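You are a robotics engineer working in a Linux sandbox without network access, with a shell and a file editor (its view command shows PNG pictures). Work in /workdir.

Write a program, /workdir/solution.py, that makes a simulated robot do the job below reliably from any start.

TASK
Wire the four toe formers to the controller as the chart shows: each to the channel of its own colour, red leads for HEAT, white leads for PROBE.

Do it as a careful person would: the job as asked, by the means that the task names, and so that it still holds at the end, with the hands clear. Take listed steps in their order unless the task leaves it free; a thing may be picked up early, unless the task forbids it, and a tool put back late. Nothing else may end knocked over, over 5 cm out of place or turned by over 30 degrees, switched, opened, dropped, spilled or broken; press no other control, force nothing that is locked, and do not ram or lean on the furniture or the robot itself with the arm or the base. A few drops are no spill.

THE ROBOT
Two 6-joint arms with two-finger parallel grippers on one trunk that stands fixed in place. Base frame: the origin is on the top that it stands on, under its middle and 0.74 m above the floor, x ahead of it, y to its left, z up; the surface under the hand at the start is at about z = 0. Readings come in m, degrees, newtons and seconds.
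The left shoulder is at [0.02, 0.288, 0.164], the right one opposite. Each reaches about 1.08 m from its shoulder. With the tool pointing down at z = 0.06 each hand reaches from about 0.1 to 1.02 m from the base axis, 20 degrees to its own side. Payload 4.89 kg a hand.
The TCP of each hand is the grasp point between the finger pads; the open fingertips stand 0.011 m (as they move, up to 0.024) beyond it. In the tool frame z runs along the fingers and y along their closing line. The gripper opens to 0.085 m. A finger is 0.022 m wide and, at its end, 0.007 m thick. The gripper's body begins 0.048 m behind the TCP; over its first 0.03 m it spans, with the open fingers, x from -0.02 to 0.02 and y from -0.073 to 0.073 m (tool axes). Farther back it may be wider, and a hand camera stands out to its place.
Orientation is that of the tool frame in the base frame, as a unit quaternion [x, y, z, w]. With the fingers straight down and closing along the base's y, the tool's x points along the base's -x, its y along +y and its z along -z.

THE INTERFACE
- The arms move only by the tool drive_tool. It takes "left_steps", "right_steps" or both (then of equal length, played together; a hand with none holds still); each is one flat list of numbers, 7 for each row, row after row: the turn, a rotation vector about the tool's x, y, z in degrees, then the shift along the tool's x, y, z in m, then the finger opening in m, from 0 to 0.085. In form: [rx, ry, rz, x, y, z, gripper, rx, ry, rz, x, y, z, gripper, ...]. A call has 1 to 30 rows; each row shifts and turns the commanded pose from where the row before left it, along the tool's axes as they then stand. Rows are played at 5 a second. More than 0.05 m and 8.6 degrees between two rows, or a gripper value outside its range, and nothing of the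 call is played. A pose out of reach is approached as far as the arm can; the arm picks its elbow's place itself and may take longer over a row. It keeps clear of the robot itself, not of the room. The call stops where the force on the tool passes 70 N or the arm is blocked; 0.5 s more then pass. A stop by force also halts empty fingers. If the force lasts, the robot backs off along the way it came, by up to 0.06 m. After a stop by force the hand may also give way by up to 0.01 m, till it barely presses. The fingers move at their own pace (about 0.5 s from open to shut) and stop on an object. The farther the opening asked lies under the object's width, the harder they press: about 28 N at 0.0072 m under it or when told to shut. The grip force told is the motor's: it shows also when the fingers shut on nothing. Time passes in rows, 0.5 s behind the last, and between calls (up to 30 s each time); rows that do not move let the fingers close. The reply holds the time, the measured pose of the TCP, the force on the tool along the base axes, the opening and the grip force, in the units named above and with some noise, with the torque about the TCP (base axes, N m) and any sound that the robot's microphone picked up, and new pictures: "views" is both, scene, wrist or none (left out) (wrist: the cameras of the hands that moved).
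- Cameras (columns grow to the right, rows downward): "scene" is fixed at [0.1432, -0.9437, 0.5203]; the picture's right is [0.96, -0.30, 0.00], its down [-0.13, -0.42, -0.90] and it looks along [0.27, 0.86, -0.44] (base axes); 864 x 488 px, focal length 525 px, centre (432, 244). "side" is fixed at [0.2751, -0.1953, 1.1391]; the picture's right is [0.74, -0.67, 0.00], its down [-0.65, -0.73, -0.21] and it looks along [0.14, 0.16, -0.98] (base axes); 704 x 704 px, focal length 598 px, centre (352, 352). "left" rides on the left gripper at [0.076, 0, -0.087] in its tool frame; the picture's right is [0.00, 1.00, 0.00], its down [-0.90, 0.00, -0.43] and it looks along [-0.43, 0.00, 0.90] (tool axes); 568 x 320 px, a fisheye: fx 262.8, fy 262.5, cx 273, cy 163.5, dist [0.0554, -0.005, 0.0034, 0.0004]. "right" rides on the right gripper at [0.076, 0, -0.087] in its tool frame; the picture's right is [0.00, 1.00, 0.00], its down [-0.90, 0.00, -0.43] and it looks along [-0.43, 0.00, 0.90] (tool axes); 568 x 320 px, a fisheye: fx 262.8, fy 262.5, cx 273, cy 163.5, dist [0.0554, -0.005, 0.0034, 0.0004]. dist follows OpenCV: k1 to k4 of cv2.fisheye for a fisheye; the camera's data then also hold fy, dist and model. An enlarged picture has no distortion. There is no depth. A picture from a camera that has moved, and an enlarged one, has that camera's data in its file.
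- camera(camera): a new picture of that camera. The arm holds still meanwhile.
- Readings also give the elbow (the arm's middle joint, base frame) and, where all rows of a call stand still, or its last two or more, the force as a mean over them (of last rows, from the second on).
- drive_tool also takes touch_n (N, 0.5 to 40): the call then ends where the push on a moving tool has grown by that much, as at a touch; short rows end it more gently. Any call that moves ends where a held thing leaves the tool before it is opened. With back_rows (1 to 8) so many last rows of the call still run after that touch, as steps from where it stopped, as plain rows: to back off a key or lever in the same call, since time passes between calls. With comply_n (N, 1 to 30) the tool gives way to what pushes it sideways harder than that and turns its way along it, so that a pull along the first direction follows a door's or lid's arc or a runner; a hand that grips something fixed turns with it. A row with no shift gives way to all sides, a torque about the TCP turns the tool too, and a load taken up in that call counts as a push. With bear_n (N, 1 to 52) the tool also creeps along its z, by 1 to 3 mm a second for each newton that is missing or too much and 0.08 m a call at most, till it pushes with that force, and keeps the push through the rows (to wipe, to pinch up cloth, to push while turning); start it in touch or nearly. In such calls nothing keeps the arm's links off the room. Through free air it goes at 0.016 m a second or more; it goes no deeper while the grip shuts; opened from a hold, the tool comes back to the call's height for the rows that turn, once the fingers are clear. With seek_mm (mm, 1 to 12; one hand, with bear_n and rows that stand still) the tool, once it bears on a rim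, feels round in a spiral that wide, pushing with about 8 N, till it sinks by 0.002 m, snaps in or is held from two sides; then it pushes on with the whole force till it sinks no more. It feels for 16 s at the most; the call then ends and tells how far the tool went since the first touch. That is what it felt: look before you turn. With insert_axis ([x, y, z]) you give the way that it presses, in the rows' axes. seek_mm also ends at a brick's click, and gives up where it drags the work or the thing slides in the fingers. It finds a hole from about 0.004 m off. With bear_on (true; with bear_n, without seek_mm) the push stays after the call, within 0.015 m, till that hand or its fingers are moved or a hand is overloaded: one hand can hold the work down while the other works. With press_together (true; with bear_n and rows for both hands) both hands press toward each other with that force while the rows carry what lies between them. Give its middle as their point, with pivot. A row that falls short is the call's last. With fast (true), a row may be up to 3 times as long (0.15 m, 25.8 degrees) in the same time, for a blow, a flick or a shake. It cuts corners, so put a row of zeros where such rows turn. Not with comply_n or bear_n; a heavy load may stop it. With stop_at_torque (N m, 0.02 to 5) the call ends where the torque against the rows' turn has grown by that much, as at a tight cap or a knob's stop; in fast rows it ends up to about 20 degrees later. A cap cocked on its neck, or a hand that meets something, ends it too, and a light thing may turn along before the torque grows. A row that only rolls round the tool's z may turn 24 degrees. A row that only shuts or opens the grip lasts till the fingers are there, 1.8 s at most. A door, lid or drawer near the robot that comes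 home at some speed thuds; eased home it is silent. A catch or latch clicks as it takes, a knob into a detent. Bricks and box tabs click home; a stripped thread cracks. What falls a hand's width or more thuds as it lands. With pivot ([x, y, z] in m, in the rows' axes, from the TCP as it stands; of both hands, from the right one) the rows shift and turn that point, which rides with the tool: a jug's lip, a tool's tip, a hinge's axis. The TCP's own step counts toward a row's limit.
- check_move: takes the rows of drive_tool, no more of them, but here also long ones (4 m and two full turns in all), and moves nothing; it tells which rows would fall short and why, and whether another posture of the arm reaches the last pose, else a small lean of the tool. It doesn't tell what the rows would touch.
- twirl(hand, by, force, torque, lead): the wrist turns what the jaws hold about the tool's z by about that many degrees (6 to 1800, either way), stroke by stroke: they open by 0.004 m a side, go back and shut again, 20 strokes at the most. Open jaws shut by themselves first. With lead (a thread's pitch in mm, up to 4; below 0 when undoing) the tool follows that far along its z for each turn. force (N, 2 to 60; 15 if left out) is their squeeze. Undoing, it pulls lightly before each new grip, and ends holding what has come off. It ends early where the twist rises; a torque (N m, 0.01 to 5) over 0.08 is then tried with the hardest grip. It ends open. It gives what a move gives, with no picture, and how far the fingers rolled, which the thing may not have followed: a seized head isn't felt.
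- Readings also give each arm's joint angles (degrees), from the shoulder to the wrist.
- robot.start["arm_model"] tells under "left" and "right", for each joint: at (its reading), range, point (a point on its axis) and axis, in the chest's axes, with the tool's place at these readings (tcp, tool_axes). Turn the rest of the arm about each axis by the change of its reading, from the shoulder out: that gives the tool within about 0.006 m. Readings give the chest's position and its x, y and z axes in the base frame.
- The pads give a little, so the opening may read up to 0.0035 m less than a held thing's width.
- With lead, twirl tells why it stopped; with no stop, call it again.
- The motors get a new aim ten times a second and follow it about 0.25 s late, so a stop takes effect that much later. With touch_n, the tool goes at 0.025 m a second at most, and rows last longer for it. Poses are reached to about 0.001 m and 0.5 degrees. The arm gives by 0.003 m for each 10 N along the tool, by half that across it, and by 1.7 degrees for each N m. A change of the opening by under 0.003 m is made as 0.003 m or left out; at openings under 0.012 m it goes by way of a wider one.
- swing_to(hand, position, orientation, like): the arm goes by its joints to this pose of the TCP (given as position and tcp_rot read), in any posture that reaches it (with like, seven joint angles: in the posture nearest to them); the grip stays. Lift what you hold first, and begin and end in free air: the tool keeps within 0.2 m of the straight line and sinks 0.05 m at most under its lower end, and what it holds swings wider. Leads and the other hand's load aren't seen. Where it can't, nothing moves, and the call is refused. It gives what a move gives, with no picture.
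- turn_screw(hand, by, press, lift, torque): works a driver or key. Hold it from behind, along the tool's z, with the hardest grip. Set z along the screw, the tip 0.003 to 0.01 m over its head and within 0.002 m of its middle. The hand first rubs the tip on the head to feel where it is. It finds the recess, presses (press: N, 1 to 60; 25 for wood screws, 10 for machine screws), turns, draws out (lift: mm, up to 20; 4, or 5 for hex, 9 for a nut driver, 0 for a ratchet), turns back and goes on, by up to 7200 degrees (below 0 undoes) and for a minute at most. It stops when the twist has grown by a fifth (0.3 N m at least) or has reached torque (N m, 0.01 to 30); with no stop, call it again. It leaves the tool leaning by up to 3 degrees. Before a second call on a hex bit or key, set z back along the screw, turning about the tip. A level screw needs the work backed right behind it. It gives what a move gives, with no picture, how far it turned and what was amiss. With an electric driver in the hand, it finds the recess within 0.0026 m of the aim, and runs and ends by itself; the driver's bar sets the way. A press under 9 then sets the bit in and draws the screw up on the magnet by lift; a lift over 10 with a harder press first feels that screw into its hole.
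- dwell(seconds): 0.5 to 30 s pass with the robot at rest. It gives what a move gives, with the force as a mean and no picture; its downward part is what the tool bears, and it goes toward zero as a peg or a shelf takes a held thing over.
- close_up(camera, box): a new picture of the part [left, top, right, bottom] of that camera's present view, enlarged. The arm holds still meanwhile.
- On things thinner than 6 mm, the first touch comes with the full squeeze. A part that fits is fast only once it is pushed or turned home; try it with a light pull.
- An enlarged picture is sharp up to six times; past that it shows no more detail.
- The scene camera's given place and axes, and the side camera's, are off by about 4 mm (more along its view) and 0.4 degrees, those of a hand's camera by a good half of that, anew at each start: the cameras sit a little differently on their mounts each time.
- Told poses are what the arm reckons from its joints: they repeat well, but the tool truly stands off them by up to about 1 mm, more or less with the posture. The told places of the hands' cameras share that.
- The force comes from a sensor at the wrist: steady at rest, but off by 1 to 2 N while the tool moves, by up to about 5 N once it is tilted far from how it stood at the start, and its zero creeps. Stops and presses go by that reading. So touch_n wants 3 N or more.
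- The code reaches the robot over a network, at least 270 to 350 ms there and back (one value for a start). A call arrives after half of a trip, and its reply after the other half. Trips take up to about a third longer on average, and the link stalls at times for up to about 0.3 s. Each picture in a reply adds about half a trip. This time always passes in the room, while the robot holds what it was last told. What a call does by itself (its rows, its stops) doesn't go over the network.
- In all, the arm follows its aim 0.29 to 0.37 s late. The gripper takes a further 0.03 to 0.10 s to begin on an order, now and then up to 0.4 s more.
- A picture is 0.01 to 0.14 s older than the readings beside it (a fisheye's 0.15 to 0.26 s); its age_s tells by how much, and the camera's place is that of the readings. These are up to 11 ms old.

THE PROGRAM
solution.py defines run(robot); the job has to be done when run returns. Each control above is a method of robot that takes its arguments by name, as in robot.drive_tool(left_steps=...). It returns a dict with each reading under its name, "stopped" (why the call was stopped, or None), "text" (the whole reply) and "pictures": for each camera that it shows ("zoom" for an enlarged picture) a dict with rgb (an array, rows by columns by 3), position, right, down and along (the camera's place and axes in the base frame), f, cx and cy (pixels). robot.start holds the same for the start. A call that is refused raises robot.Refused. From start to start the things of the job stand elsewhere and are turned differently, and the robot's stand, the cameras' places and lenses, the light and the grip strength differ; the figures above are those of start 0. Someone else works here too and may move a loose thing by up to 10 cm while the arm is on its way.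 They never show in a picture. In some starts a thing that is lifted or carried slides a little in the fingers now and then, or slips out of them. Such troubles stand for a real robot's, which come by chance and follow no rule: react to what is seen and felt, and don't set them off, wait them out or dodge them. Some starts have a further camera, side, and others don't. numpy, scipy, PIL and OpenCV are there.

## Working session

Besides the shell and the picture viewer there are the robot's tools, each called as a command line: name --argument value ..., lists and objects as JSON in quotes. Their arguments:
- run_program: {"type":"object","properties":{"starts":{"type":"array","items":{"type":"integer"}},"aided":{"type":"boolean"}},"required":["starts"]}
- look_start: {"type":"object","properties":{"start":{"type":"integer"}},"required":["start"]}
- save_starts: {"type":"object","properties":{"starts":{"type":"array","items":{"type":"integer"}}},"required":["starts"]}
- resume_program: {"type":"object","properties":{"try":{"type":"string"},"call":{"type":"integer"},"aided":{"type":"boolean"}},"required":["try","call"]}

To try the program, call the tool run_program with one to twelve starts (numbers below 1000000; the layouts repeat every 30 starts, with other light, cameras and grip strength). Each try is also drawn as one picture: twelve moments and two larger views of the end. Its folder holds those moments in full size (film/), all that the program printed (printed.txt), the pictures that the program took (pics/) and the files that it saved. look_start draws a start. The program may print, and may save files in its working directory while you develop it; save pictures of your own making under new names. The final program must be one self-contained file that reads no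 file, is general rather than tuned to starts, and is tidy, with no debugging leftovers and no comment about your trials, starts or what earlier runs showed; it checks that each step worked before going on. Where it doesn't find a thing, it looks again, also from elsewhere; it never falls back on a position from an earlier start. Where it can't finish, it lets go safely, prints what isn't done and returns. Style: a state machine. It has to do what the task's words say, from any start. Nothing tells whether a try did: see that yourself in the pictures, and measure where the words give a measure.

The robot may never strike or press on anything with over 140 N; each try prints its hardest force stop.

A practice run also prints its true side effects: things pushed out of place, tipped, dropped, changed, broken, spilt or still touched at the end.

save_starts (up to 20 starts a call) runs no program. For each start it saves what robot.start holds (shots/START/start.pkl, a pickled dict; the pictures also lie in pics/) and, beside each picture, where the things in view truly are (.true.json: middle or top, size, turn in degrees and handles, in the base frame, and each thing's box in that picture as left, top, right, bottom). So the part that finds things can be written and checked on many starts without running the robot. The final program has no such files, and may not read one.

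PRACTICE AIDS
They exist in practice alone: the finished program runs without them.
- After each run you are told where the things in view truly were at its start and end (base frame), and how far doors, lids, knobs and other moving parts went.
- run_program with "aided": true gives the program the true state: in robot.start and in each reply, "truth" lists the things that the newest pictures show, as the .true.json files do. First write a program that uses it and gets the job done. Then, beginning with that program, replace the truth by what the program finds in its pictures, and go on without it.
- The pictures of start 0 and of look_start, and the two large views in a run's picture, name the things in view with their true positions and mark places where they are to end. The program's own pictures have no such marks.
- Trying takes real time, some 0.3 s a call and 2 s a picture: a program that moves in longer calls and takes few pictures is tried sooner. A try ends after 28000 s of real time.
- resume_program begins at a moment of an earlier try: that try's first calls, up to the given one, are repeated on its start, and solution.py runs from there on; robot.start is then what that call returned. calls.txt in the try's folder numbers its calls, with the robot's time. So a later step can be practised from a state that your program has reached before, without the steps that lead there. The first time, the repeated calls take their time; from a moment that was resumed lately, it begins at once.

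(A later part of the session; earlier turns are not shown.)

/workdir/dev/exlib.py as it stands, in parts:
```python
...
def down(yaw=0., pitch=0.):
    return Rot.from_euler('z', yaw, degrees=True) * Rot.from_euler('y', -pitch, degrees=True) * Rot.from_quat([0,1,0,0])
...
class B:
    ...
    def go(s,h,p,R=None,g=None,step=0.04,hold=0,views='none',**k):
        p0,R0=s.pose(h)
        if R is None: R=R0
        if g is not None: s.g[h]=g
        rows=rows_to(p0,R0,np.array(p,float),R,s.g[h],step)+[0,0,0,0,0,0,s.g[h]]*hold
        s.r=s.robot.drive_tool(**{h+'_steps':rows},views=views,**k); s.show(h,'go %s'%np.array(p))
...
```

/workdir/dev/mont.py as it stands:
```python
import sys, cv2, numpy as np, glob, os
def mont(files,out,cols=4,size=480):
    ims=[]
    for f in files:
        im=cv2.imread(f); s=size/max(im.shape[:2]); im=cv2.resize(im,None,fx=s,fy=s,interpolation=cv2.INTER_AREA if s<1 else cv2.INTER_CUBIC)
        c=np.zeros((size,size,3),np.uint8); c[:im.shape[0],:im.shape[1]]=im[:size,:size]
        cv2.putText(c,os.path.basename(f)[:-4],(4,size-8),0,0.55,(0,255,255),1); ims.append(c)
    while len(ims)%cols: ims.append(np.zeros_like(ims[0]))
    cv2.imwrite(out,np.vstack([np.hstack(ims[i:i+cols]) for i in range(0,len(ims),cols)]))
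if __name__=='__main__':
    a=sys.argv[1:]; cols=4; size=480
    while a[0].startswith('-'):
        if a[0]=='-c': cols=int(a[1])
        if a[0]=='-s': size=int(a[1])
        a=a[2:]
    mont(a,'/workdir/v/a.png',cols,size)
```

resume_program --try "003_start0" --call 20

```text
start 0: the program ran to its end; ended at 127 s after 66 calls; force stops 0; side effects: none; picture: runs/004_start0/film.png
truly, at the start (base frame, m): red heater lead middle [0.305, 0.253, 0.003]; red heater plug middle [0.399, 0.302, 0.007], turned -75.0 degrees; red heater plug middle [0.411, 0.256, 0.007], turned -75.0 degrees; white probe lead middle [0.215, -0.269, 0.003]; white probe plug middle [0.322, -0.286, 0.007], turned -112.0 degrees; white probe plug middle [0.304, -0.331, 0.007], turned -112.0 degrees; red heater lead middle [0.249, 0.1, 0.003]; red heater plug middle [0.355, 0.114, 0.007], turned -95.0 degrees; red heater plug middle [0.35, 0.066, 0.007], turned -96.0 degrees; white probe lead middle [0.265, -0.15, 0.003]; white probe plug middle [0.356, -0.091, 0.007], turned -70.0 degrees; white probe plug middle [0.372, -0.137, 0.007], turned -70.0 degrees; red heater lead middle [0.299, -0.476, 0.003]; red heater plug middle [0.391, -0.423, 0.007], turned -73.0 degrees; red heater plug middle [0.405, -0.468, 0.007], turned -73.0 degrees; white probe lead middle [0.248, 0.175, 0.003]
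truly, at the end (base frame, m): red heater lead middle [0.305, 0.253, 0.003]; red heater plug middle [0.399, 0.302, 0.007], turned -75.0 degrees; red heater plug middle [0.411, 0.256, 0.007], turned -75.0 degrees; white probe lead middle [0.215, -0.269, 0.003]; white probe plug middle [0.322, -0.286, 0.007], turned -112.0 degrees; white probe plug middle [0.304, -0.331, 0.007], turned -112.0 degrees; red heater lead middle [0.249, 0.1, 0.003]; red heater plug middle [0.355, 0.114, 0.007], turned -95.0 degrees; red heater plug middle [0.35, 0.066, 0.007], turned -96.0 degrees; white probe lead middle [0.344, -0.133, 0.01]; white probe plug middle [0.458, -0.126, 0.034], turned -90.0 degrees; white probe plug middle [0.436, -0.156, 0.007], turned -85.0 degrees; red heater lead middle [0.299, -0.476, 0.003]; red heater plug middle [0.391, -0.423, 0.007], turned -73.0 degrees; red heater plug middle [0.405, -0.468, 0.007], turned -73.0 degrees; white probe lead middle [0.248, 0.175, 0.003]
 [-1.8, -0.3, 0.8] T [0.09, -0.14, 0.01] g 0.014 27.4 None []
rel [0.0015 0.     0.    ] right t 102.0 [ 0.4364 -0.1258  0.0543] [  0.03 -14.93  -0.24] F [-3.0, 1.3, 1.1] T [0.1, -0.14, 0.05] g 0.014 27.3 None []
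rel [0.0015 0.     0.    ] right t 103.6 [ 0.4373 -0.1261  0.0546] [  0.13 -14.7   -0.13] F [-3.9, 1.7, 0.8] T [0.08, -0.1, 0.06] g 0.014 27.7 None []
rel [0.0015 0.     0.    ] right t 105.1 [ 0.4387 -0.1259  0.0544] [  0.13 -14.59  -0.13] F [-6.6, 1.1, 2.1] T [0.04, -0.03, 0.04] g 0.014 26.9 None []
rel [0.0015 0.     0.    ] right t 106.6 [ 0.4413 -0.1258  0.0546] [  0.13 -14.7   -0.13] F [-4.2, 0.7, 0.6] T [0.09, -0.12, 0.05] g 0.014 27.5 None []
rel [0.0015 0.     0.    ] right t 108.2 [ 0.4418 -0.126   0.0546] [  0.23 -14.59  -0.03] F [-6.0, 2.1, 1.3] T [0.17, -0.05, 0.13] g 0.014 27.6 None []
rel [0.0015 0.     0.    ] right t 109.7 [ 0.4427 -0.1259  0.0547] [  0.13 -14.48  -0.13] F [-9.4, 0.7, 1.8] T [0.09, -0.01, 0.05] g 0.014 27.8 None []
rel [0.0015 0.     0.    ] right t 111.2 [ 0.4433 -0.1259  0.0547] [  0.13 -14.48  -0.13] F [-13.2, 0.9, 4.6] T [0.08, -0.04, 0.05] g 0.014 27.6 None []
rel [0.0015 0.     0.    ] right t 112.7 [ 0.4439 -0.1258  0.0546] [  0.13 -14.36  -0.13] F [-15.1, 0.6, 5.1] T [0.08, 0.05, 0.04] g 0.014 27.6 None []
rel [0.0015 0.     0.    ] right t 114.2 [ 0.4469 -0.1258  0.0547] [  0.13 -14.36  -0.13] F [-10.4, 0.5, 1.3] T [0.08, -0.05, 0.04] g 0.014 27.3 None ['heard: snap']
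rel [0.0015 0.     0.    ] right t 115.8 [ 0.4481 -0.1259  0.0547] [  0.13 -14.48  -0.13] F [-11.8, 0.9, 3.5] T [0.08, -0.09, 0.03] g 0.014 28.0 None []
rel [0.0015 0.     0.    ] right t 117.3 [ 0.4482 -0.1259  0.0548] [  0.13 -14.25  -0.13] F [-15.0, 1.1, 2.2] T [0.07, -0.04, 0.03] g 0.014 27.3 None []
rel [-0.0015  0.      0.    ] right t 119.7 [ 0.4481 -0.1259  0.0547] [  0.03 -14.48  -0.23] F [-13.0, 0.2, 3.7] T [0.07, -0.14, 0.02] g 0.014 27.7 None []
rel [-0.0015  0.      0.    ] right t 121.2 [ 0.4481 -0.126   0.0547] [  0.13 -14.59  -0.13] F [-7.7, 2.2, 0.9] T [0.1, -0.06, 0.06] g 0.014 27.8 None []
rel [-0.0015  0.      0.    ] right t 122.7 [ 0.448  -0.1259  0.0546] [  0.13 -14.82  -0.13] F [-2.0, 0.2, -0.6] T [0.07, -0.19, 0.03] g 0.014 27.5 None []
rel [0 0 0] right t 124.2 [ 0.448  -0.1259  0.0545] [  0.13 -14.82  -0.13] F [-1.2, -0.5, -0.1] T [0.08, -0.2, 0.02] g 0.0221 0.0 None []
rel [0.   0.   0.05] right t 125.6 [ 0.4475 -0.1267  0.1042] [  0.13 -14.82  -0.13] F [-0.8, -0.3, -0.3] T [0.05, -0.16, 0.0] g 0.0221 0.1 None []
```

```bash
cd /workdir; d=$(ls -d runs/* | tail -1); cat $d/printed.txt;  python3 dev/mont.py $(ls $d/pics/*.png | tail -6)
```

```text
go [ 0.4312 -0.1258  0.054 ] right t 26.2 [ 0.4313 -0.1263  0.0545] [ -0.13 -14.93   0.13] F [-1.1, -0.6, -0.1] T [0.1, -0.17, 0.03] g 0.014 27.5 None []
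offset (0, 0)
go [ 0.4312 -0.1258  0.054 ] right t 28.2 [ 0.4316 -0.1253  0.0543] [  0.05 -14.82  -0.35] F [-0.6, -1.2, 0.2] T [0.17, -0.1, 0.05] g 0.014 28.2 None []
rel [0.006 0.    0.   ] right t 30.3 [ 0.4359 -0.1256  0.0545] [ -0.06 -14.82  -0.45] F [-3.8, -2.3, 1.8] T [0.08, -0.2, -0.02] g 0.014 27.8 None []
rel [-0.006  0.     0.   ] right t 31.8 [ 0.431  -0.1253  0.0544] [  0.05 -14.82  -0.35] F [-0.3, -0.3, -0.1] T [0.08, -0.09, 0.0] g 0.014 28.0 None []
offset (-3, 0)
go [ 0.4312 -0.1288  0.054 ] right t 33.3 [ 0.431  -0.1285  0.0542] [  0.46 -14.95   0.06] F [-0.6, -0.4, -0.3] T [0.06, -0.11, 0.01] g 0.014 27.5 None []
rel [0.006 0.    0.   ] right t 35.5 [ 0.4342 -0.1289  0.0542] [  0.45 -14.48   0.06] F [-11.5, -0.7, 2.3] T [0.0, -0.02, -0.03] g 0.014 27.5 None []
rel [-0.006  0.     0.   ] right t 37.0 [ 0.4312 -0.1288  0.0534] [  0.46 -15.06   0.06] F [-0.8, -0.1, -0.2] T [0.04, -0.14, 0.0] g 0.014 28.0 None []
offset (-2, 0)
go [ 0.4312 -0.1278  0.054 ] right t 38.5 [ 0.4318 -0.128   0.0544] [ -0.13 -14.95   0.13] F [-0.7, -0.6, -0.3] T [0.1, -0.11, 0.01] g 0.014 28.2 None []
rel [0.006 0.    0.   ] right t 40.6 [ 0.4351 -0.127   0.0541] [  0.09 -14.59   0.22] F [-6.6, 1.9, 0.6] T [0.15, -0.04, 0.1] g 0.014 27.9 None []
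rel [-0.006  0.     0.   ] right t 42.2 [ 0.4314 -0.1282  0.0539] [ -0.13 -14.93   0.13] F [-0.8, -0.7, 0.1] T [0.12, -0.14, 0.02] g 0.014 28.2 None []
offset (-1, 0)
go [ 0.4312 -0.1268  0.054 ] right t 43.7 [ 0.4306 -0.127   0.0539] [ -0.13 -14.93   0.13] F [-0.7, -0.6, 0.1] T [0.11, -0.13, 0.02] g 0.014 28.8 None []
rel [0.006 0.    0.   ] right t 45.8 [ 0.4364 -0.1262  0.0544] [ -0.03 -14.93   0.24] F [-2.6, 1.5, 0.0] T [0.14, -0.11, 0.1] g 0.014 27.5 None []
rel [-0.006  0.     0.   ] right t 47.4 [ 0.431  -0.1269  0.0544] [ -0.13 -15.06   0.13] F [-0.3, 0.3, -0.3] T [0.0, -0.09, -0.02] g 0.014 27.4 None []
offset (1, 0)
go [ 0.4312 -0.1248  0.054 ] right t 48.9 [ 0.4306 -0.1246  0.0543] [ -0.13 -14.93   0.13] F [-0.2, -0.5, -0.5] T [0.13, -0.09, 0.01] g 0.014 27.6 None []
rel [0.006 0.    0.   ] right t 51.0 [ 0.4354 -0.1249  0.0541] [ -0.19 -14.93  -0.32] F [-6.9, -2.6, 2.3] T [0.04, -0.07, -0.05] g 0.014 27.7 None []
rel [-0.006  0.     0.   ] right t 52.5 [ 0.4311 -0.1245  0.0543] [ -0.09 -15.17  -0.22] F [-0.4, -0.7, 0.4] T [0.11, -0.06, 0.02] g 0.014 28.0 None []
offset (2, 0)
go [ 0.4312 -0.1238  0.054 ] right t 54.0 [ 0.4313 -0.1237  0.0538] [ -0.1  -14.59  -0.1 ] F [-0.5, -0.3, 0.3] T [0.07, -0.09, 0.02] g 0.014 27.7 None []
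rel [0.006 0.    0.   ] right t 56.2 [ 0.4343 -0.1237  0.0539] [ -0.1  -14.36  -0.1 ] F [-8.0, -1.3, 1.7] T [0.09, -0.07, 0.01] g 0.014 27.6 None []
rel [-0.006  0.     0.   ] right t 57.7 [ 0.4312 -0.1238  0.0536] [ -0.1  -14.59  -0.1 ] F [0.2, -0.2, 0.1] T [0.05, 0.01, 0.0] g 0.014 28.3 None []
offset (3, 0)
go [ 0.4312 -0.1228  0.054 ] right t 59.2 [ 0.4313 -0.1229  0.0545] [  0.31 -15.29   0.31] F [-0.6, -0.5, -0.1] T [0.11, -0.11, 0.02] g 0.014 28.1 None []
rel [0.006 0.    0.   ] right t 61.4 [ 0.434  -0.1226  0.0541] [  0.32 -14.93   0.19] F [-9.7, -1.2, 1.4] T [0.12, -0.08, 0.01] g 0.014 27.9 None []
rel [-0.006  0.     0.   ] right t 62.9 [ 0.4307 -0.1227  0.0543] [  0.31 -15.29   0.31] F [-0.3, -0.6, 0.4] T [0.1, -0.04, 0.03] g 0.014 27.5 None []
offset (0, -3)
go [ 0.4312 -0.1258  0.051 ] right t 64.4 [ 0.4307 -0.1256  0.0513] [ -0.09 -15.06  -0.22] F [-0.8, -0.5, 0.2] T [0.1, -0.12, 0.02] g 0.014 28.4 None []
rel [0.006 0.    0.   ] right t 66.5 [ 0.4342 -0.1259  0.0512] [  0.04 -14.48  -0.35] F [-11.4, -0.9, 2.6] T [0.09, -0.03, 0.0] g 0.014 28.0 None []
rel [-0.006  0.     0.   ] right t 68.0 [ 0.4313 -0.1263  0.0512] [ -0.09 -14.93  -0.22] F [-0.4, -0.4, 0.0] T [0.09, -0.07, 0.01] g 0.014 28.1 None []
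offset (0, -2)
go [ 0.4312 -0.1258  0.052 ] right t 69.6 [ 0.4316 -0.1251  0.051 ] [ -0.09 -14.93  -0.22] F [-0.5, -0.4, 0.3] T [0.08, -0.09, 0.01] g 0.014 28.1 None []
rel [0.006 0.    0.   ] right t 71.7 [ 0.4341 -0.1254  0.0516] [  0.03 -14.48  -0.23] F [-9.0, 0.1, 0.8] T [0.06, -0.04, 0.0] g 0.014 27.2 None []
rel [-0.006  0.     0.   ] right t 73.3 [ 0.4309 -0.1255  0.0515] [ -0.09 -14.93  -0.22] F [-0.2, -0.8, 0.1] T [0.12, -0.05, 0.02] g 0.014 27.6 None []
offset (0, -1)
go [ 0.4312 -0.1258  0.053 ] right t 74.8 [ 0.4318 -0.1261  0.0532] [ -0.15 -15.06   0.25] F [-0.7, -0.7, 0.0] T [0.14, -0.1, 0.01] g 0.014 27.9 None []
rel [0.006 0.    0.   ] right t 76.9 [ 0.4349 -0.1254  0.0531] [ -0.27 -14.82   0.27] F [-8.6, -0.9, 2.2] T [0.04, -0.03, -0.03] g 0.014 28.3 None []
rel [-0.006  0.     0.   ] right t 78.5 [ 0.4311 -0.1254  0.0535] [ -0.15 -15.17   0.25] F [-0.5, -0.5, 0.3] T [0.11, -0.07, 0.0] g 0.014 27.8 None []
offset (0, 1)
go [ 0.4312 -0.1258  0.055 ] right t 80.0 [ 0.4311 -0.1254  0.0545] [  0.37 -14.93  -0.16] F [-0.3, -0.4, 0.3] T [0.09, -0.05, 0.02] g 0.014 27.9 None []
rel [0.006 0.    0.   ] right t 82.1 [ 0.4367 -0.1264  0.0544] [  0.49 -14.93  -0.18] F [-2.9, 0.8, 0.1] T [0.06, -0.11, 0.05] g 0.014 27.4 None []
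rel [-0.006  0.     0.   ] right t 83.6 [ 0.4312 -0.1262  0.0546] [  0.37 -14.93  -0.16] F [-0.1, -0.5, 0.5] T [0.09, -0.03, 0.02] g 0.014 28.0 None []
offset (0, 2)
go [ 0.4312 -0.1258  0.056 ] right t 85.2 [ 0.4314 -0.1256  0.0565] [ -0.15 -15.06   0.25] F [-0.7, -0.7, -0.2] T [0.13, -0.14, 0.03] g 0.014 27.7 None []
rel [0.006 0.    0.   ] right t 87.3 [ 0.4362 -0.1259  0.0549] [ -0.13 -14.7    0.13] F [-3.4, -0.8, -2.7] T [0.07, 0.02, 0.01] g 0.014 27.6 None []
rel [-0.006  0.     0.   ] right t 88.8 [ 0.4317 -0.1256  0.0558] [ -0.15 -15.06   0.25] F [-0.4, -0.5, -0.2] T [0.1, -0.1, 0.0] g 0.014 27.6 None []
offset (0, 3)
go [ 0.4312 -0.1258  0.057 ] right t 90.3 [ 0.4307 -0.1254  0.0575] [ -0.09 -14.93  -0.22] F [-0.9, -0.4, -0.6] T [0.08, -0.16, 0.01] g 0.014 28.1 None []
rel [0.006 0.    0.   ] right t 92.5 [ 0.4342 -0.1259  0.0565] [  0.05 -14.59  -0.35] F [-5.2, -0.4, -0.9] T [0.09, -0.02, 0.01] g 0.014 27.6 None []
rel [-0.006  0.     0.   ] right t 94.0 [ 0.4303 -0.1254  0.0572] [ -0.09 -15.06  -0.22] F [-0.6, -0.4, -0.1] T [0.08, -0.11, 0.0] g 0.014 27.9 None []
go [ 0.4312 -0.1258  0.054 ] right t 95.5 [ 0.4315 -0.1258  0.0538] [ -0.09 -14.93  -0.22] F [-0.6, -0.3, 0.3] T [0.05, -0.09, 0.02] g 0.014 27.7 None []
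rel [0.0015 0.     0.    ] right t 97.5 [ 0.4323 -0.126   0.0537] [ -0.09 -14.93  -0.22] F [-0.5, -0.5, 0.4] T [0.09, -0.08, 0.02] g 0.014 27.6 None []
rel [0.0015 0.     0.    ] right t 99.0 [ 0.4348 -0.126   0.0538] [ -0.09 -14.93  -0.22] F [-0.8, -0.2, 0.4] T [0.04, -0.12, 0.0] g 0.014 27.6 None []
rel [0.0015 0.     0.    ] right t 100.5 [ 0.4354 -0.126   0.054 ] [ -0.09 -15.06  -0.22] F [-1.8, -0.3, 0.8] T [0.09, -0.14, 0.01] g 0.014 27.4 None []
rel [0.0015 0.     0.    ] right t 102.0 [ 0.4364 -0.1258  0.0543] [  0.03 -14.93  -0.24] F [-3.0, 1.3, 1.1] T [0.1, -0.14, 0.05] g 0.014 27.3 None []
rel [0.0015 0.     0.    ] right t 103.6 [ 0.4373 -0.1261  0.0546] [  0.13 -14.7   -0.13] F [-3.9, 1.7, 0.8] T [0.08, -0.1, 0.06] g 0.014 27.7 None []
rel [0.0015 0.     0.    ] right t 105.1 [ 0.4387 -0.1259  0.0544] [  0.13 -14.59  -0.13] F [-6.6, 1.1, 2.1] T [0.04, -0.03, 0.04] g 0.014 26.9 None []
rel [0.0015 0.     0.    ] right t 106.6 [ 0.4413 -0.1258  0.0546] [  0.13 -14.7   -0.13] F [-4.2, 0.7, 0.6] T [0.09, -0.12, 0.05] g 0.014 27.5 None []
rel [0.0015 0.     0.    ] right t 108.2 [ 0.4418 -0.126   0.0546] [  0.23 -14.59  -0.03] F [-6.0, 2.1, 1.3] T [0.17, -0.05, 0.13] g 0.014 27.6 None []
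rel [0.0015 0.     0.    ] right t 109.7 [ 0.4427 -0.1259  0.0547] [  0.13 -14.48  -0.13] F [-9.4, 0.7, 1.8] T [0.09, -0.01, 0.05] g 0.014 27.8 None []
rel [0.0015 0.     0.    ] right t 111.2 [ 0.4433 -0.1259  0.0547] [  0.13 -14.48  -0.13] F [-13.2, 0.9, 4.6] T [0.08, -0.04, 0.05] g 0.014 27.6 None []
rel [0.0015 0.     0.    ] right t 112.7 [ 0.4439 -0.1258  0.0546] [  0.13 -14.36  -0.13] F [-15.1, 0.6, 5.1] T [0.08, 0.05, 0.04] g 0.014 27.6 None []
rel [0.0015 0.     0.    ] right t 114.2 [ 0.4469 -0.1258  0.0547] [  0.13 -14.36  -0.13] F [-10.4, 0.5, 1.3] T [0.08, -0.05, 0.04] g 0.014 27.3 None ['heard: snap']
rel [0.0015 0.     0.    ] right t 115.8 [ 0.4481 -0.1259  0.0547] [  0.13 -14.48  -0.13] F [-11.8, 0.9, 3.5] T [0.08, -0.09, 0.03] g 0.014 28.0 None []
rel [0.0015 0.     0.    ] right t 117.3 [ 0.4482 -0.1259  0.0548] [  0.13 -14.25  -0.13] F [-15.0, 1.1, 2.2] T [0.07, -0.04, 0.03] g 0.014 27.3 None []
rel [-0.0015  0.      0.    ] right t 119.7 [ 0.4481 -0.1259  0.0547] [  0.03 -14.48  -0.23] F [-13.0, 0.2, 3.7] T [0.07, -0.14, 0.02] g 0.014 27.7 None []
rel [-0.0015  0.      0.    ] right t 121.2 [ 0.4481 -0.126   0.0547] [  0.13 -14.59  -0.13] F [-7.7, 2.2, 0.9] T [0.1, -0.06, 0.06] g 0.014 27.8 None []
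rel [-0.0015  0.      0.    ] right t 122.7 [ 0.448  -0.1259  0.0546] [  0.13 -14.82  -0.13] F [-2.0, 0.2, -0.6] T [0.07, -0.19, 0.03] g 0.014 27.5 None []
rel [0 0 0] right t 124.2 [ 0.448  -0.1259  0.0545] [  0.13 -14.82  -0.13] F [-1.2, -0.5, -0.1] T [0.08, -0.2, 0.02] g 0.0221 0.0 None []
rel [0.   0.   0.05] right t 125.6 [ 0.4475 -0.1267  0.1042] [  0.13 -14.82  -0.13] F [-0.8, -0.3, -0.3] T [0.05, -0.16, 0.0] g 0.0221 0.1 None []
```

```bash
cd /workdir && cat > dev/ex3.py <<'EOF'
def run(robot):
    b=B(robot); h='right'
    R=down(20,15)
    def pic():
        robot.close_up(camera='side',box=[200,280,460,540])
    b.go(h,[0.3465,-0.0945,0.06],R)
    for y in (-0.04,0.02,0.08,0.14):
        b.go(h,[0.3465,y,0.06],down(0,15),step=0.02)
        robot.camera(camera='scene')
        robot.close_up(camera=h,box=[44,0,524,200])
    b.go(h,[0.40,0.0,0.15],down(0,15),step=0.02)
    robot.close_up(camera='scene',box=[250,100,550,400])
    b.go(h,[0.40,-0.1,0.27],down(0,15),step=0.02)
    robot.close_up(camera='scene',box=[250,100,550,400])
    b.go(h,[0.40,-0.1,0.40],down(0,15),step=0.02)
    robot.close_up(camera='scene',box=[250,50,550,350])
    b.go(h,[0.43,-0.1,0.20],down(0,15),step=0.02)
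    b.go(h,[0.43,-0.1,0.055],down(0,15),step=0.02)
    robot.close_up(camera='scene',box=[250,100,550,400])
    robot.close_up(camera=h,box=[44,0,524,200])
EOF
cat dev/exlib.py dev/ex3.py > solution.py
```

```text
(no output)
```

resume_program --try "003_start0" --call 11

```text
start 0: the program ran to its end; ended at 42 s after 23 calls; force stops 0; side effects: tf probe36 lead a is still touched; picture: runs/005_start0/film.png
truly, at the start (base frame, m): red heater lead middle [0.305, 0.253, 0.003]; red heater plug middle [0.399, 0.302, 0.007], turned -75.0 degrees; red heater plug middle [0.411, 0.256, 0.007], turned -75.0 degrees; white probe lead middle [0.215, -0.269, 0.003]; white probe plug middle [0.322, -0.286, 0.007], turned -112.0 degrees; white probe plug middle [0.304, -0.331, 0.007], turned -112.0 degrees; red heater lead middle [0.249, 0.1, 0.003]; red heater plug middle [0.355, 0.114, 0.007], turned -95.0 degrees; red heater plug middle [0.35, 0.066, 0.007], turned -96.0 degrees; white probe lead middle [0.265, -0.15, 0.003]; white probe plug middle [0.356, -0.091, 0.007], turned -70.0 degrees; white probe plug middle [0.372, -0.137, 0.007], turned -70.0 degrees; red heater lead middle [0.299, -0.476, 0.003]; red heater plug middle [0.391, -0.423, 0.007], turned -73.0 degrees; red heater plug middle [0.405, -0.468, 0.007], turned -73.0 degrees; white probe lead middle [0.248, 0.175, 0.003]
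truly, at the end (base frame, m): red heater lead middle [0.305, 0.253, 0.003]; red heater plug middle [0.399, 0.302, 0.007], turned -75.0 degrees; red heater plug middle [0.411, 0.256, 0.007], turned -75.0 degrees; white probe lead middle [0.215, -0.269, 0.003]; white probe plug middle [0.322, -0.286, 0.007], turned -112.0 degrees; white probe plug middle [0.304, -0.331, 0.007], turned -112.0 degrees; red heater lead middle [0.249, 0.1, 0.003]; red heater plug middle [0.355, 0.114, 0.007], turned -95.0 degrees; red heater plug middle [0.35, 0.066, 0.007], turned -96.0 degrees; white probe lead middle [0.344, -0.04, 0.014]; white probe plug middle [0.44, -0.101, 0.035], turned -90.0 degrees; white probe plug middle [0.313, -0.14, 0.007], turned -178.0 degrees; red heater lead middle [0.299, -0.476, 0.003]; red heater plug middle [0.391, -0.423, 0.007], turned -73.0 degrees; red heater plug middle [0.405, -0.468, 0.007], turned -73.0 degrees; white probe lead middle [0.248, 0.175, 0.003]
go [ 0.3465 -0.0945  0.06  ] right t 16.2 [ 0.3466 -0.0944  0.0608] [ 20.   -15.04  -0.09] F [-0.6, -0.5, -0.7] T [0.1, -0.15, 0.0] g 0.014 27.5 None []
go [ 0.3465 -0.04    0.06  ] right t 17.8 [ 0.3459 -0.0398  0.0599] [  0.22 -15.17   0.09] F [-0.5, -0.8, 0.0] T [0.12, -0.13, 0.03] g 0.014 28.2 None []
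go [0.3465 0.02   0.06  ] right t 20.1 [0.3468 0.0199 0.0596] [ -0.34 -15.17  -0.07] F [-0.8, -1.0, -0.1] T [0.15, -0.15, 0.05] g 0.014 27.9 None []
go [0.3465 0.08   0.06  ] right t 22.9 [0.3464 0.0796 0.0597] [  0.1 -14.7   0.1] F [-0.5, -1.1, 0.1] T [0.17, -0.11, 0.02] g 0.014 27.3 None []
go [0.3465 0.14   0.06  ] right t 25.4 [0.3466 0.1404 0.0597] [  0.15 -15.06  -0.25] F [-0.4, -1.3, 0.3] T [0.18, -0.08, 0.06] g 0.014 27.8 None []
go [0.4  0.   0.15] right t 29.0 [ 0.4004 -0.0001  0.1497] [  0.03 -15.06  -0.24] F [-0.8, -0.3, -0.1] T [0.05, -0.12, 0.01] g 0.014 27.9 None []
go [ 0.4  -0.1   0.27] right t 31.9 [ 0.4    -0.1001  0.2694] [ -0.05 -14.82   0.35] F [-0.5, -0.4, -0.3] T [0.07, -0.08, 0.0] g 0.014 27.5 None []
go [ 0.4 -0.1  0.4] right t 34.7 [ 0.3995 -0.1001  0.3996] [  0.13 -14.82  -0.13] F [-0.6, -0.5, -0.7] T [0.08, -0.12, 0.01] g 0.014 27.5 None []
go [ 0.43 -0.1   0.2 ] right t 38.3 [ 0.4311 -0.1     0.201 ] [ -0.03 -15.29   0.24] F [-0.7, -0.2, 0.5] T [0.07, -0.1, 0.01] g 0.014 27.5 None []
go [ 0.43  -0.1    0.055] right t 40.8 [ 0.4302 -0.1009  0.055 ] [ -0.02 -15.06   0.12] F [-0.4, -0.1, 0.5] T [0.04, -0.08, 0.0] g 0.014 27.7 None []
```

```bash
cd /workdir; d=$(ls -d runs/* | tail -1); ls $d/pics/*.png;  python3 dev/mont.py $(ls $d/pics/*.png | tail -13 | grep -v scene) -c 3
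```

```text
runs/005_start0/pics/018_scene.png
runs/005_start0/pics/019_zoom.png
runs/005_start0/pics/021_scene.png
runs/005_start0/pics/022_zoom.png
runs/005_start0/pics/024_scene.png
runs/005_start0/pics/025_zoom.png
runs/005_start0/pics/027_scene.png
runs/005_start0/pics/028_zoom.png
runs/005_start0/pics/030_zoom.png
runs/005_start0/pics/033_zoom.png
runs/005_start0/pics/035_zoom.png
runs/005_start0/pics/039_zoom.png
runs/005_start0/pics/040_zoom.png[ WARN:0@0.125] global loadsave.cpp:275 findDecoder imread_('-c'): can't open/read file: check file path/integrity
Traceback (most recent call last):
  File "/workdir/dev/mont.py", line 16, in <module>
    mont(a,'/workdir/v/a.png',cols,size)
    ~~~~^^^^^^^^^^^^^^^^^^^^^^^^^^^^^^^^
  File "/workdir/dev/mont.py", line 5, in mont
    im=cv2.imread(f); s=size/max(im.shape[:2]); im=cv2.resize(im,None,fx=s,fy=s,interpolation=cv2.INTER_AREA if s<1 else cv2.INTER_CUBIC)
                                 ^^^^^^^^
AttributeError: 'NoneType' object has no attribute 'shape'
```

```bash
cd /workdir; d=runs/005_start0/pics; python3 dev/mont.py -c 3 -s 600 $d/{019,022,025,028,030,033,035,039,040}_zoom.png
```

```text
(no output)
```

View /workdir/v/a.png

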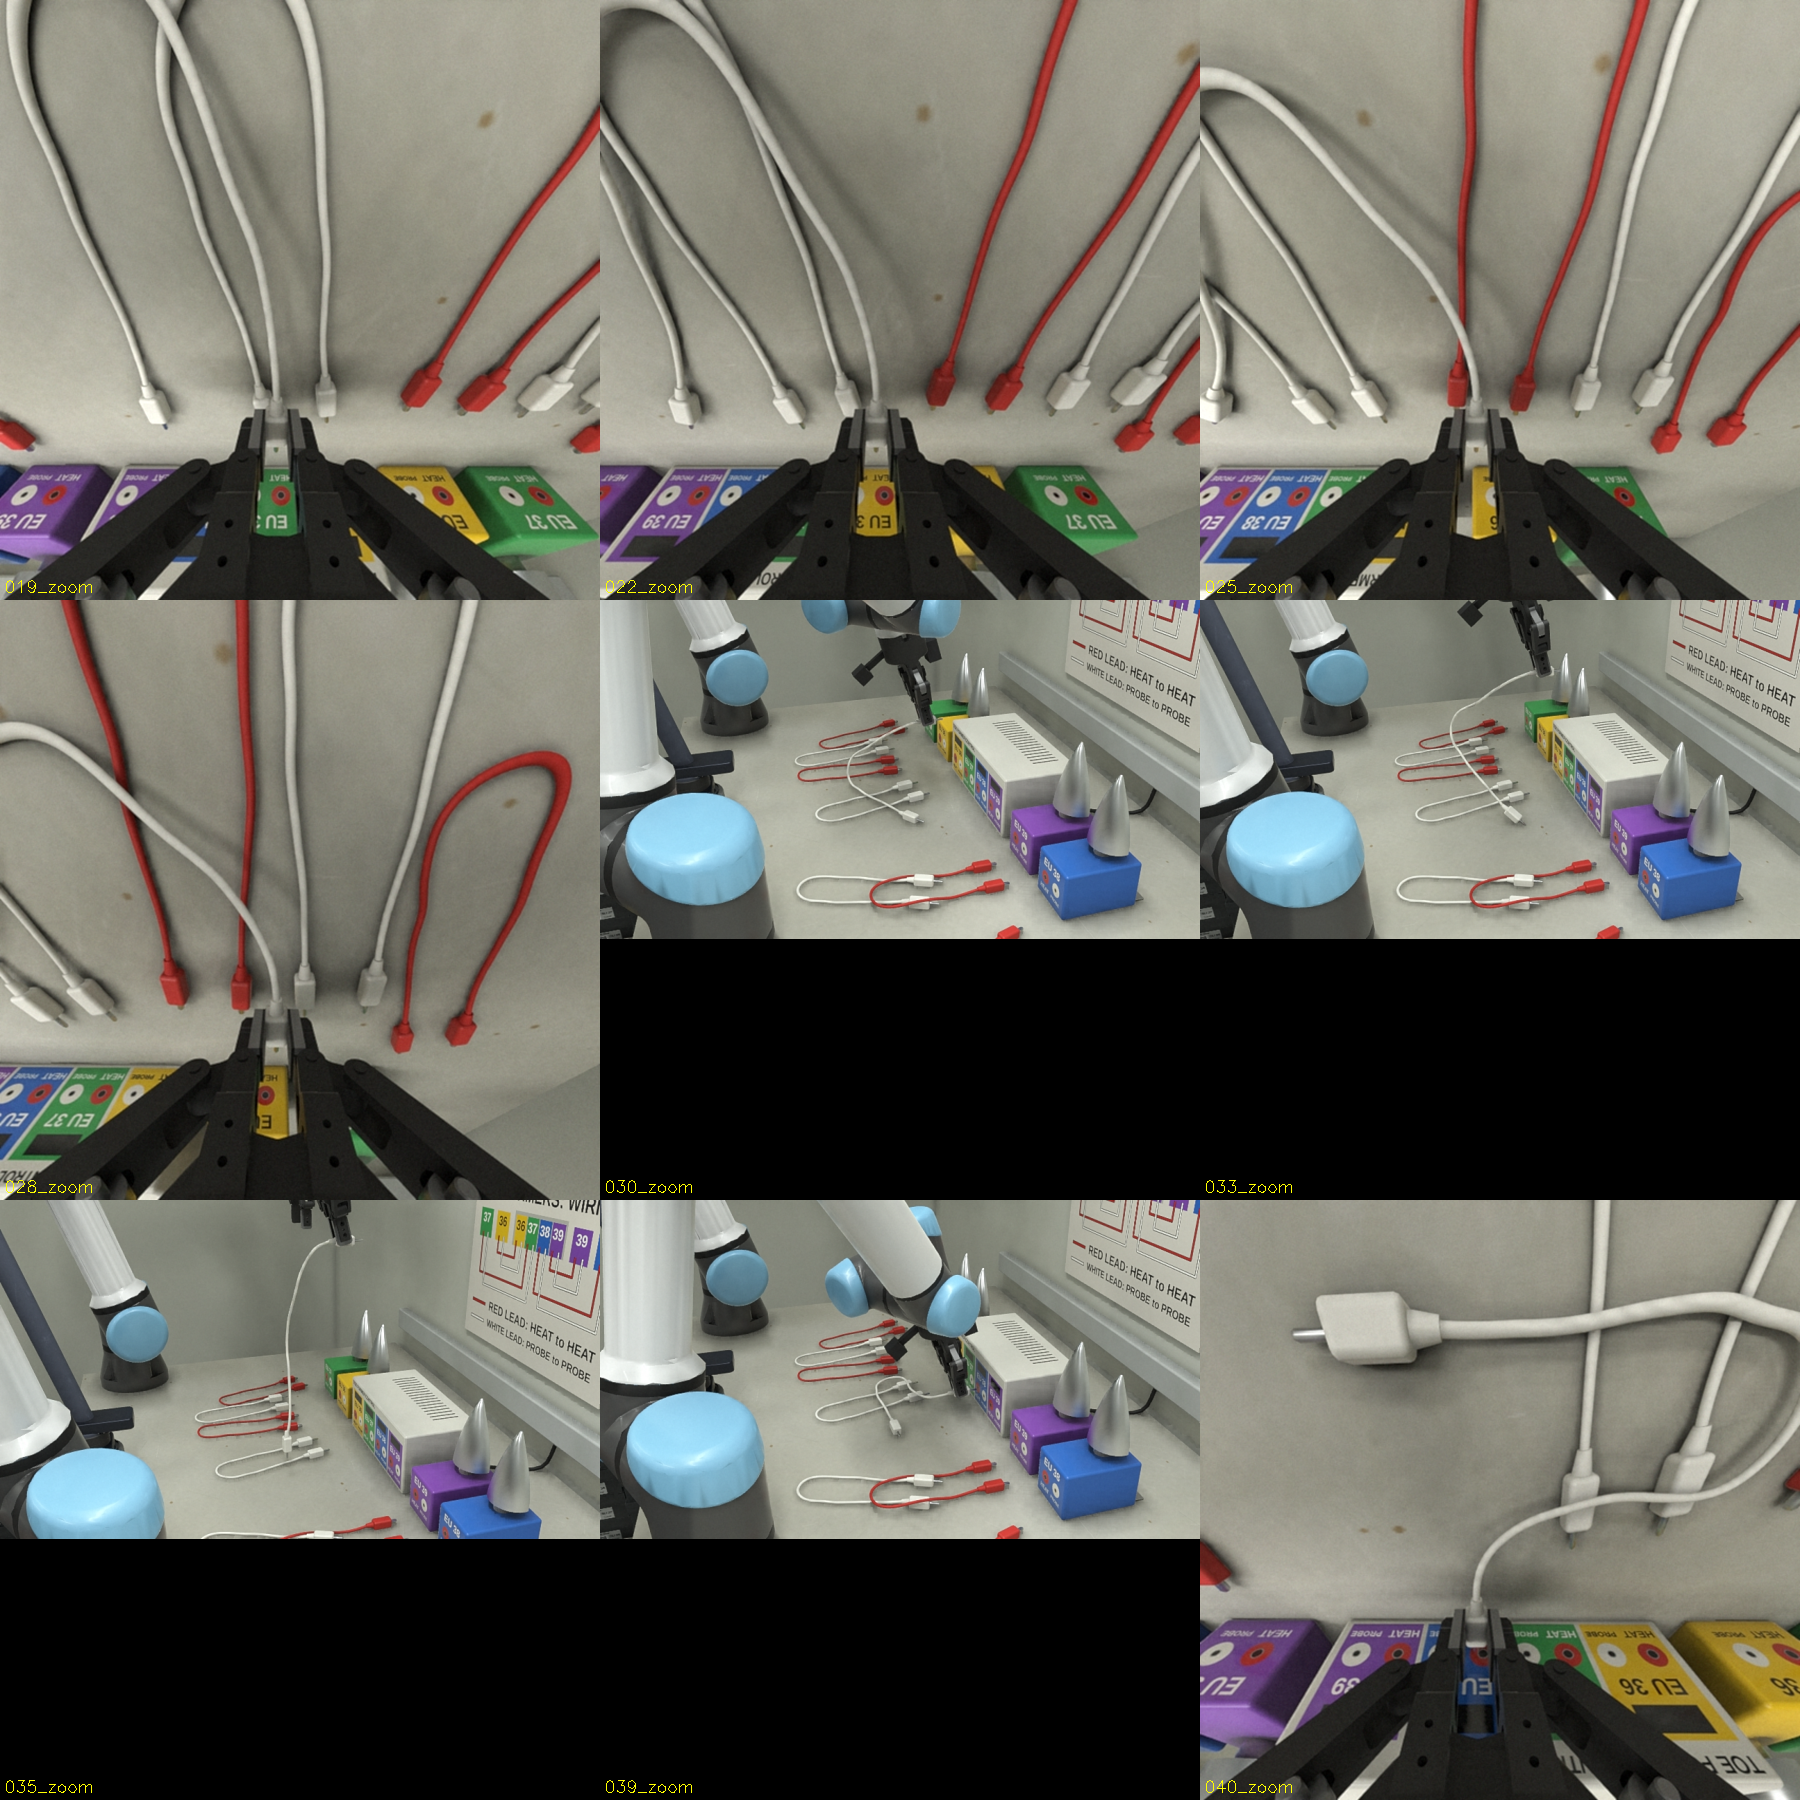

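```bash
cd /workdir && cat > dev/base0.py <<'EOF'
import numpy as np, cv2, pickle
from scipy.spatial.transform import Rotation as Rot
np.set_printoptions(precision=4, suppress=True, linewidth=200)
def tool_rot(yaw=0., tilt=0.):
    return Rot.from_euler('ZY', [yaw, -tilt], degrees=True) * Rot.from_quat([0,1,0,0])
class Arm:
    def __init__(s, robot, name):
        s.robot=robot; s.name=name; s.r=robot.start; s.g=0.085
        s.p,s.R=s.pose()
        c=robot.start['pictures'][name]; s.lens=c
        s.cam_p=s.R.inv().apply(c['position']-s.p); s.cam_A=s.R.inv().apply(np.array([c['right'],c['down'],c['along']]))
    def pose(s): return np.array(s.r[s.name+'_position'],float), Rot.from_quat(s.r[s.name+'_tcp_rot'])
    def go(s,p,R,g=None,step=0.045,hold=1,**k):
        if g is not None: s.g=g
        p=np.array(p,float); rv=(s.R.inv()*R).as_rotvec()
        n=int(max(1,np.ceil(np.linalg.norm(p-s.p)/step),np.ceil(np.degrees(np.linalg.norm(rv))/8)))
        rows=[];Q=s.R
        for i in range(n):
            rows+=[*np.degrees(rv/n),*Q.inv().apply((p-s.p)/n),s.g]; Q=Q*Rot.from_rotvec(rv/n)
        rows+=[0,0,0,0,0,0,s.g]*hold
        s.r=s.robot.drive_tool(**{s.name+'_steps':[float(v) for v in rows]},views='none',**k)
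        s.p,s.R=p,R
        mp,mR=s.pose()
        print(s.name,p,(mp-p)*1e3,np.degrees((mR.inv()*R).magnitude()).round(2),s.r['stopped'],s.r[s.name+'_joint angles'])
        if s.r['stopped'] or np.linalg.norm(mp-p)>0.003: s.p,s.R=mp,mR
    def zoom(s,P):
        p,R=s.pose(); c=s.lens
        q=(np.array(P,float)-p-R.apply(s.cam_p))@R.apply(s.cam_A).T
        t=q[:,:2]/q[:,2:]
        mid=(t.min(0)+t.max(0))/2; h=(t.max(0)-t.min(0)).max()/2
        e=mid+np.array([[-h,0],[h,0]])
        r=np.linalg.norm(e,axis=1,keepdims=True); th=np.arctan(r); k=c['dist']
        uv=e/r*th*(1+k[0]*th**2+k[1]*th**4+k[2]*th**6+k[3]*th**8)*c['f']+[c['cx'],c['cy']]
        v=np.clip(uv[:,1].mean(),6,314)
        box=[int(max(uv[0,0],0)),int(v-5),int(min(uv[1,0],568)),int(v+5)]
        z=s.robot.close_up(camera=s.name,box=box)['pictures']['zoom']
        print('zoom',box,mid,h,'got',(284-z['cx'])/z['f'],(284-z['cy'])/z['f'],284/z['f'])
        return z
def rect(x0,x1,y0,y1,z=0.): return [(x0,y0,z),(x0,y1,z),(x1,y0,z),(x1,y1,z)]
EOF
cat > dev/g1.py <<'EOF'
def run(robot):
    L,R=Arm(robot,'left'),Arm(robot,'right'); D={}
    D['truth']=robot.start.get('truth')
    L.go([0.36,0.47,0.40],tool_rot())
    R.go([0.37,-0.03,0.42],tool_rot())
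    D['mos']=[R.zoom([(0.1,y,0),(0.54,y,0),(0.32,y-0.2,0),(0.32,y+0.2,0)]) for y in (-0.40,-0.03,0.34)]
    R.go([0.376,-0.03,0.175],tool_rot(0,25))
    D['pan']=[R.zoom([(0.49,y-0.15,0.034),(0.49,y+0.15,0.034)]) for y in (-0.28,-0.03,0.22)]
    R.go([0.376,-0.2,0.175],tool_rot(0,15),g=0.03)
    p,Q=R.pose()
    D['fing']=R.zoom([p+Q.apply([0,y,0.015]) for y in (-0.035,0.035)]); D['fing_r']={k:v for k,v in R.r.items() if k!='pictures'}
    pickle.dump(D,open('data.pkl','wb'))
EOF
cat dev/base0.py dev/g1.py > solution.py
```

```text
(no output)
```

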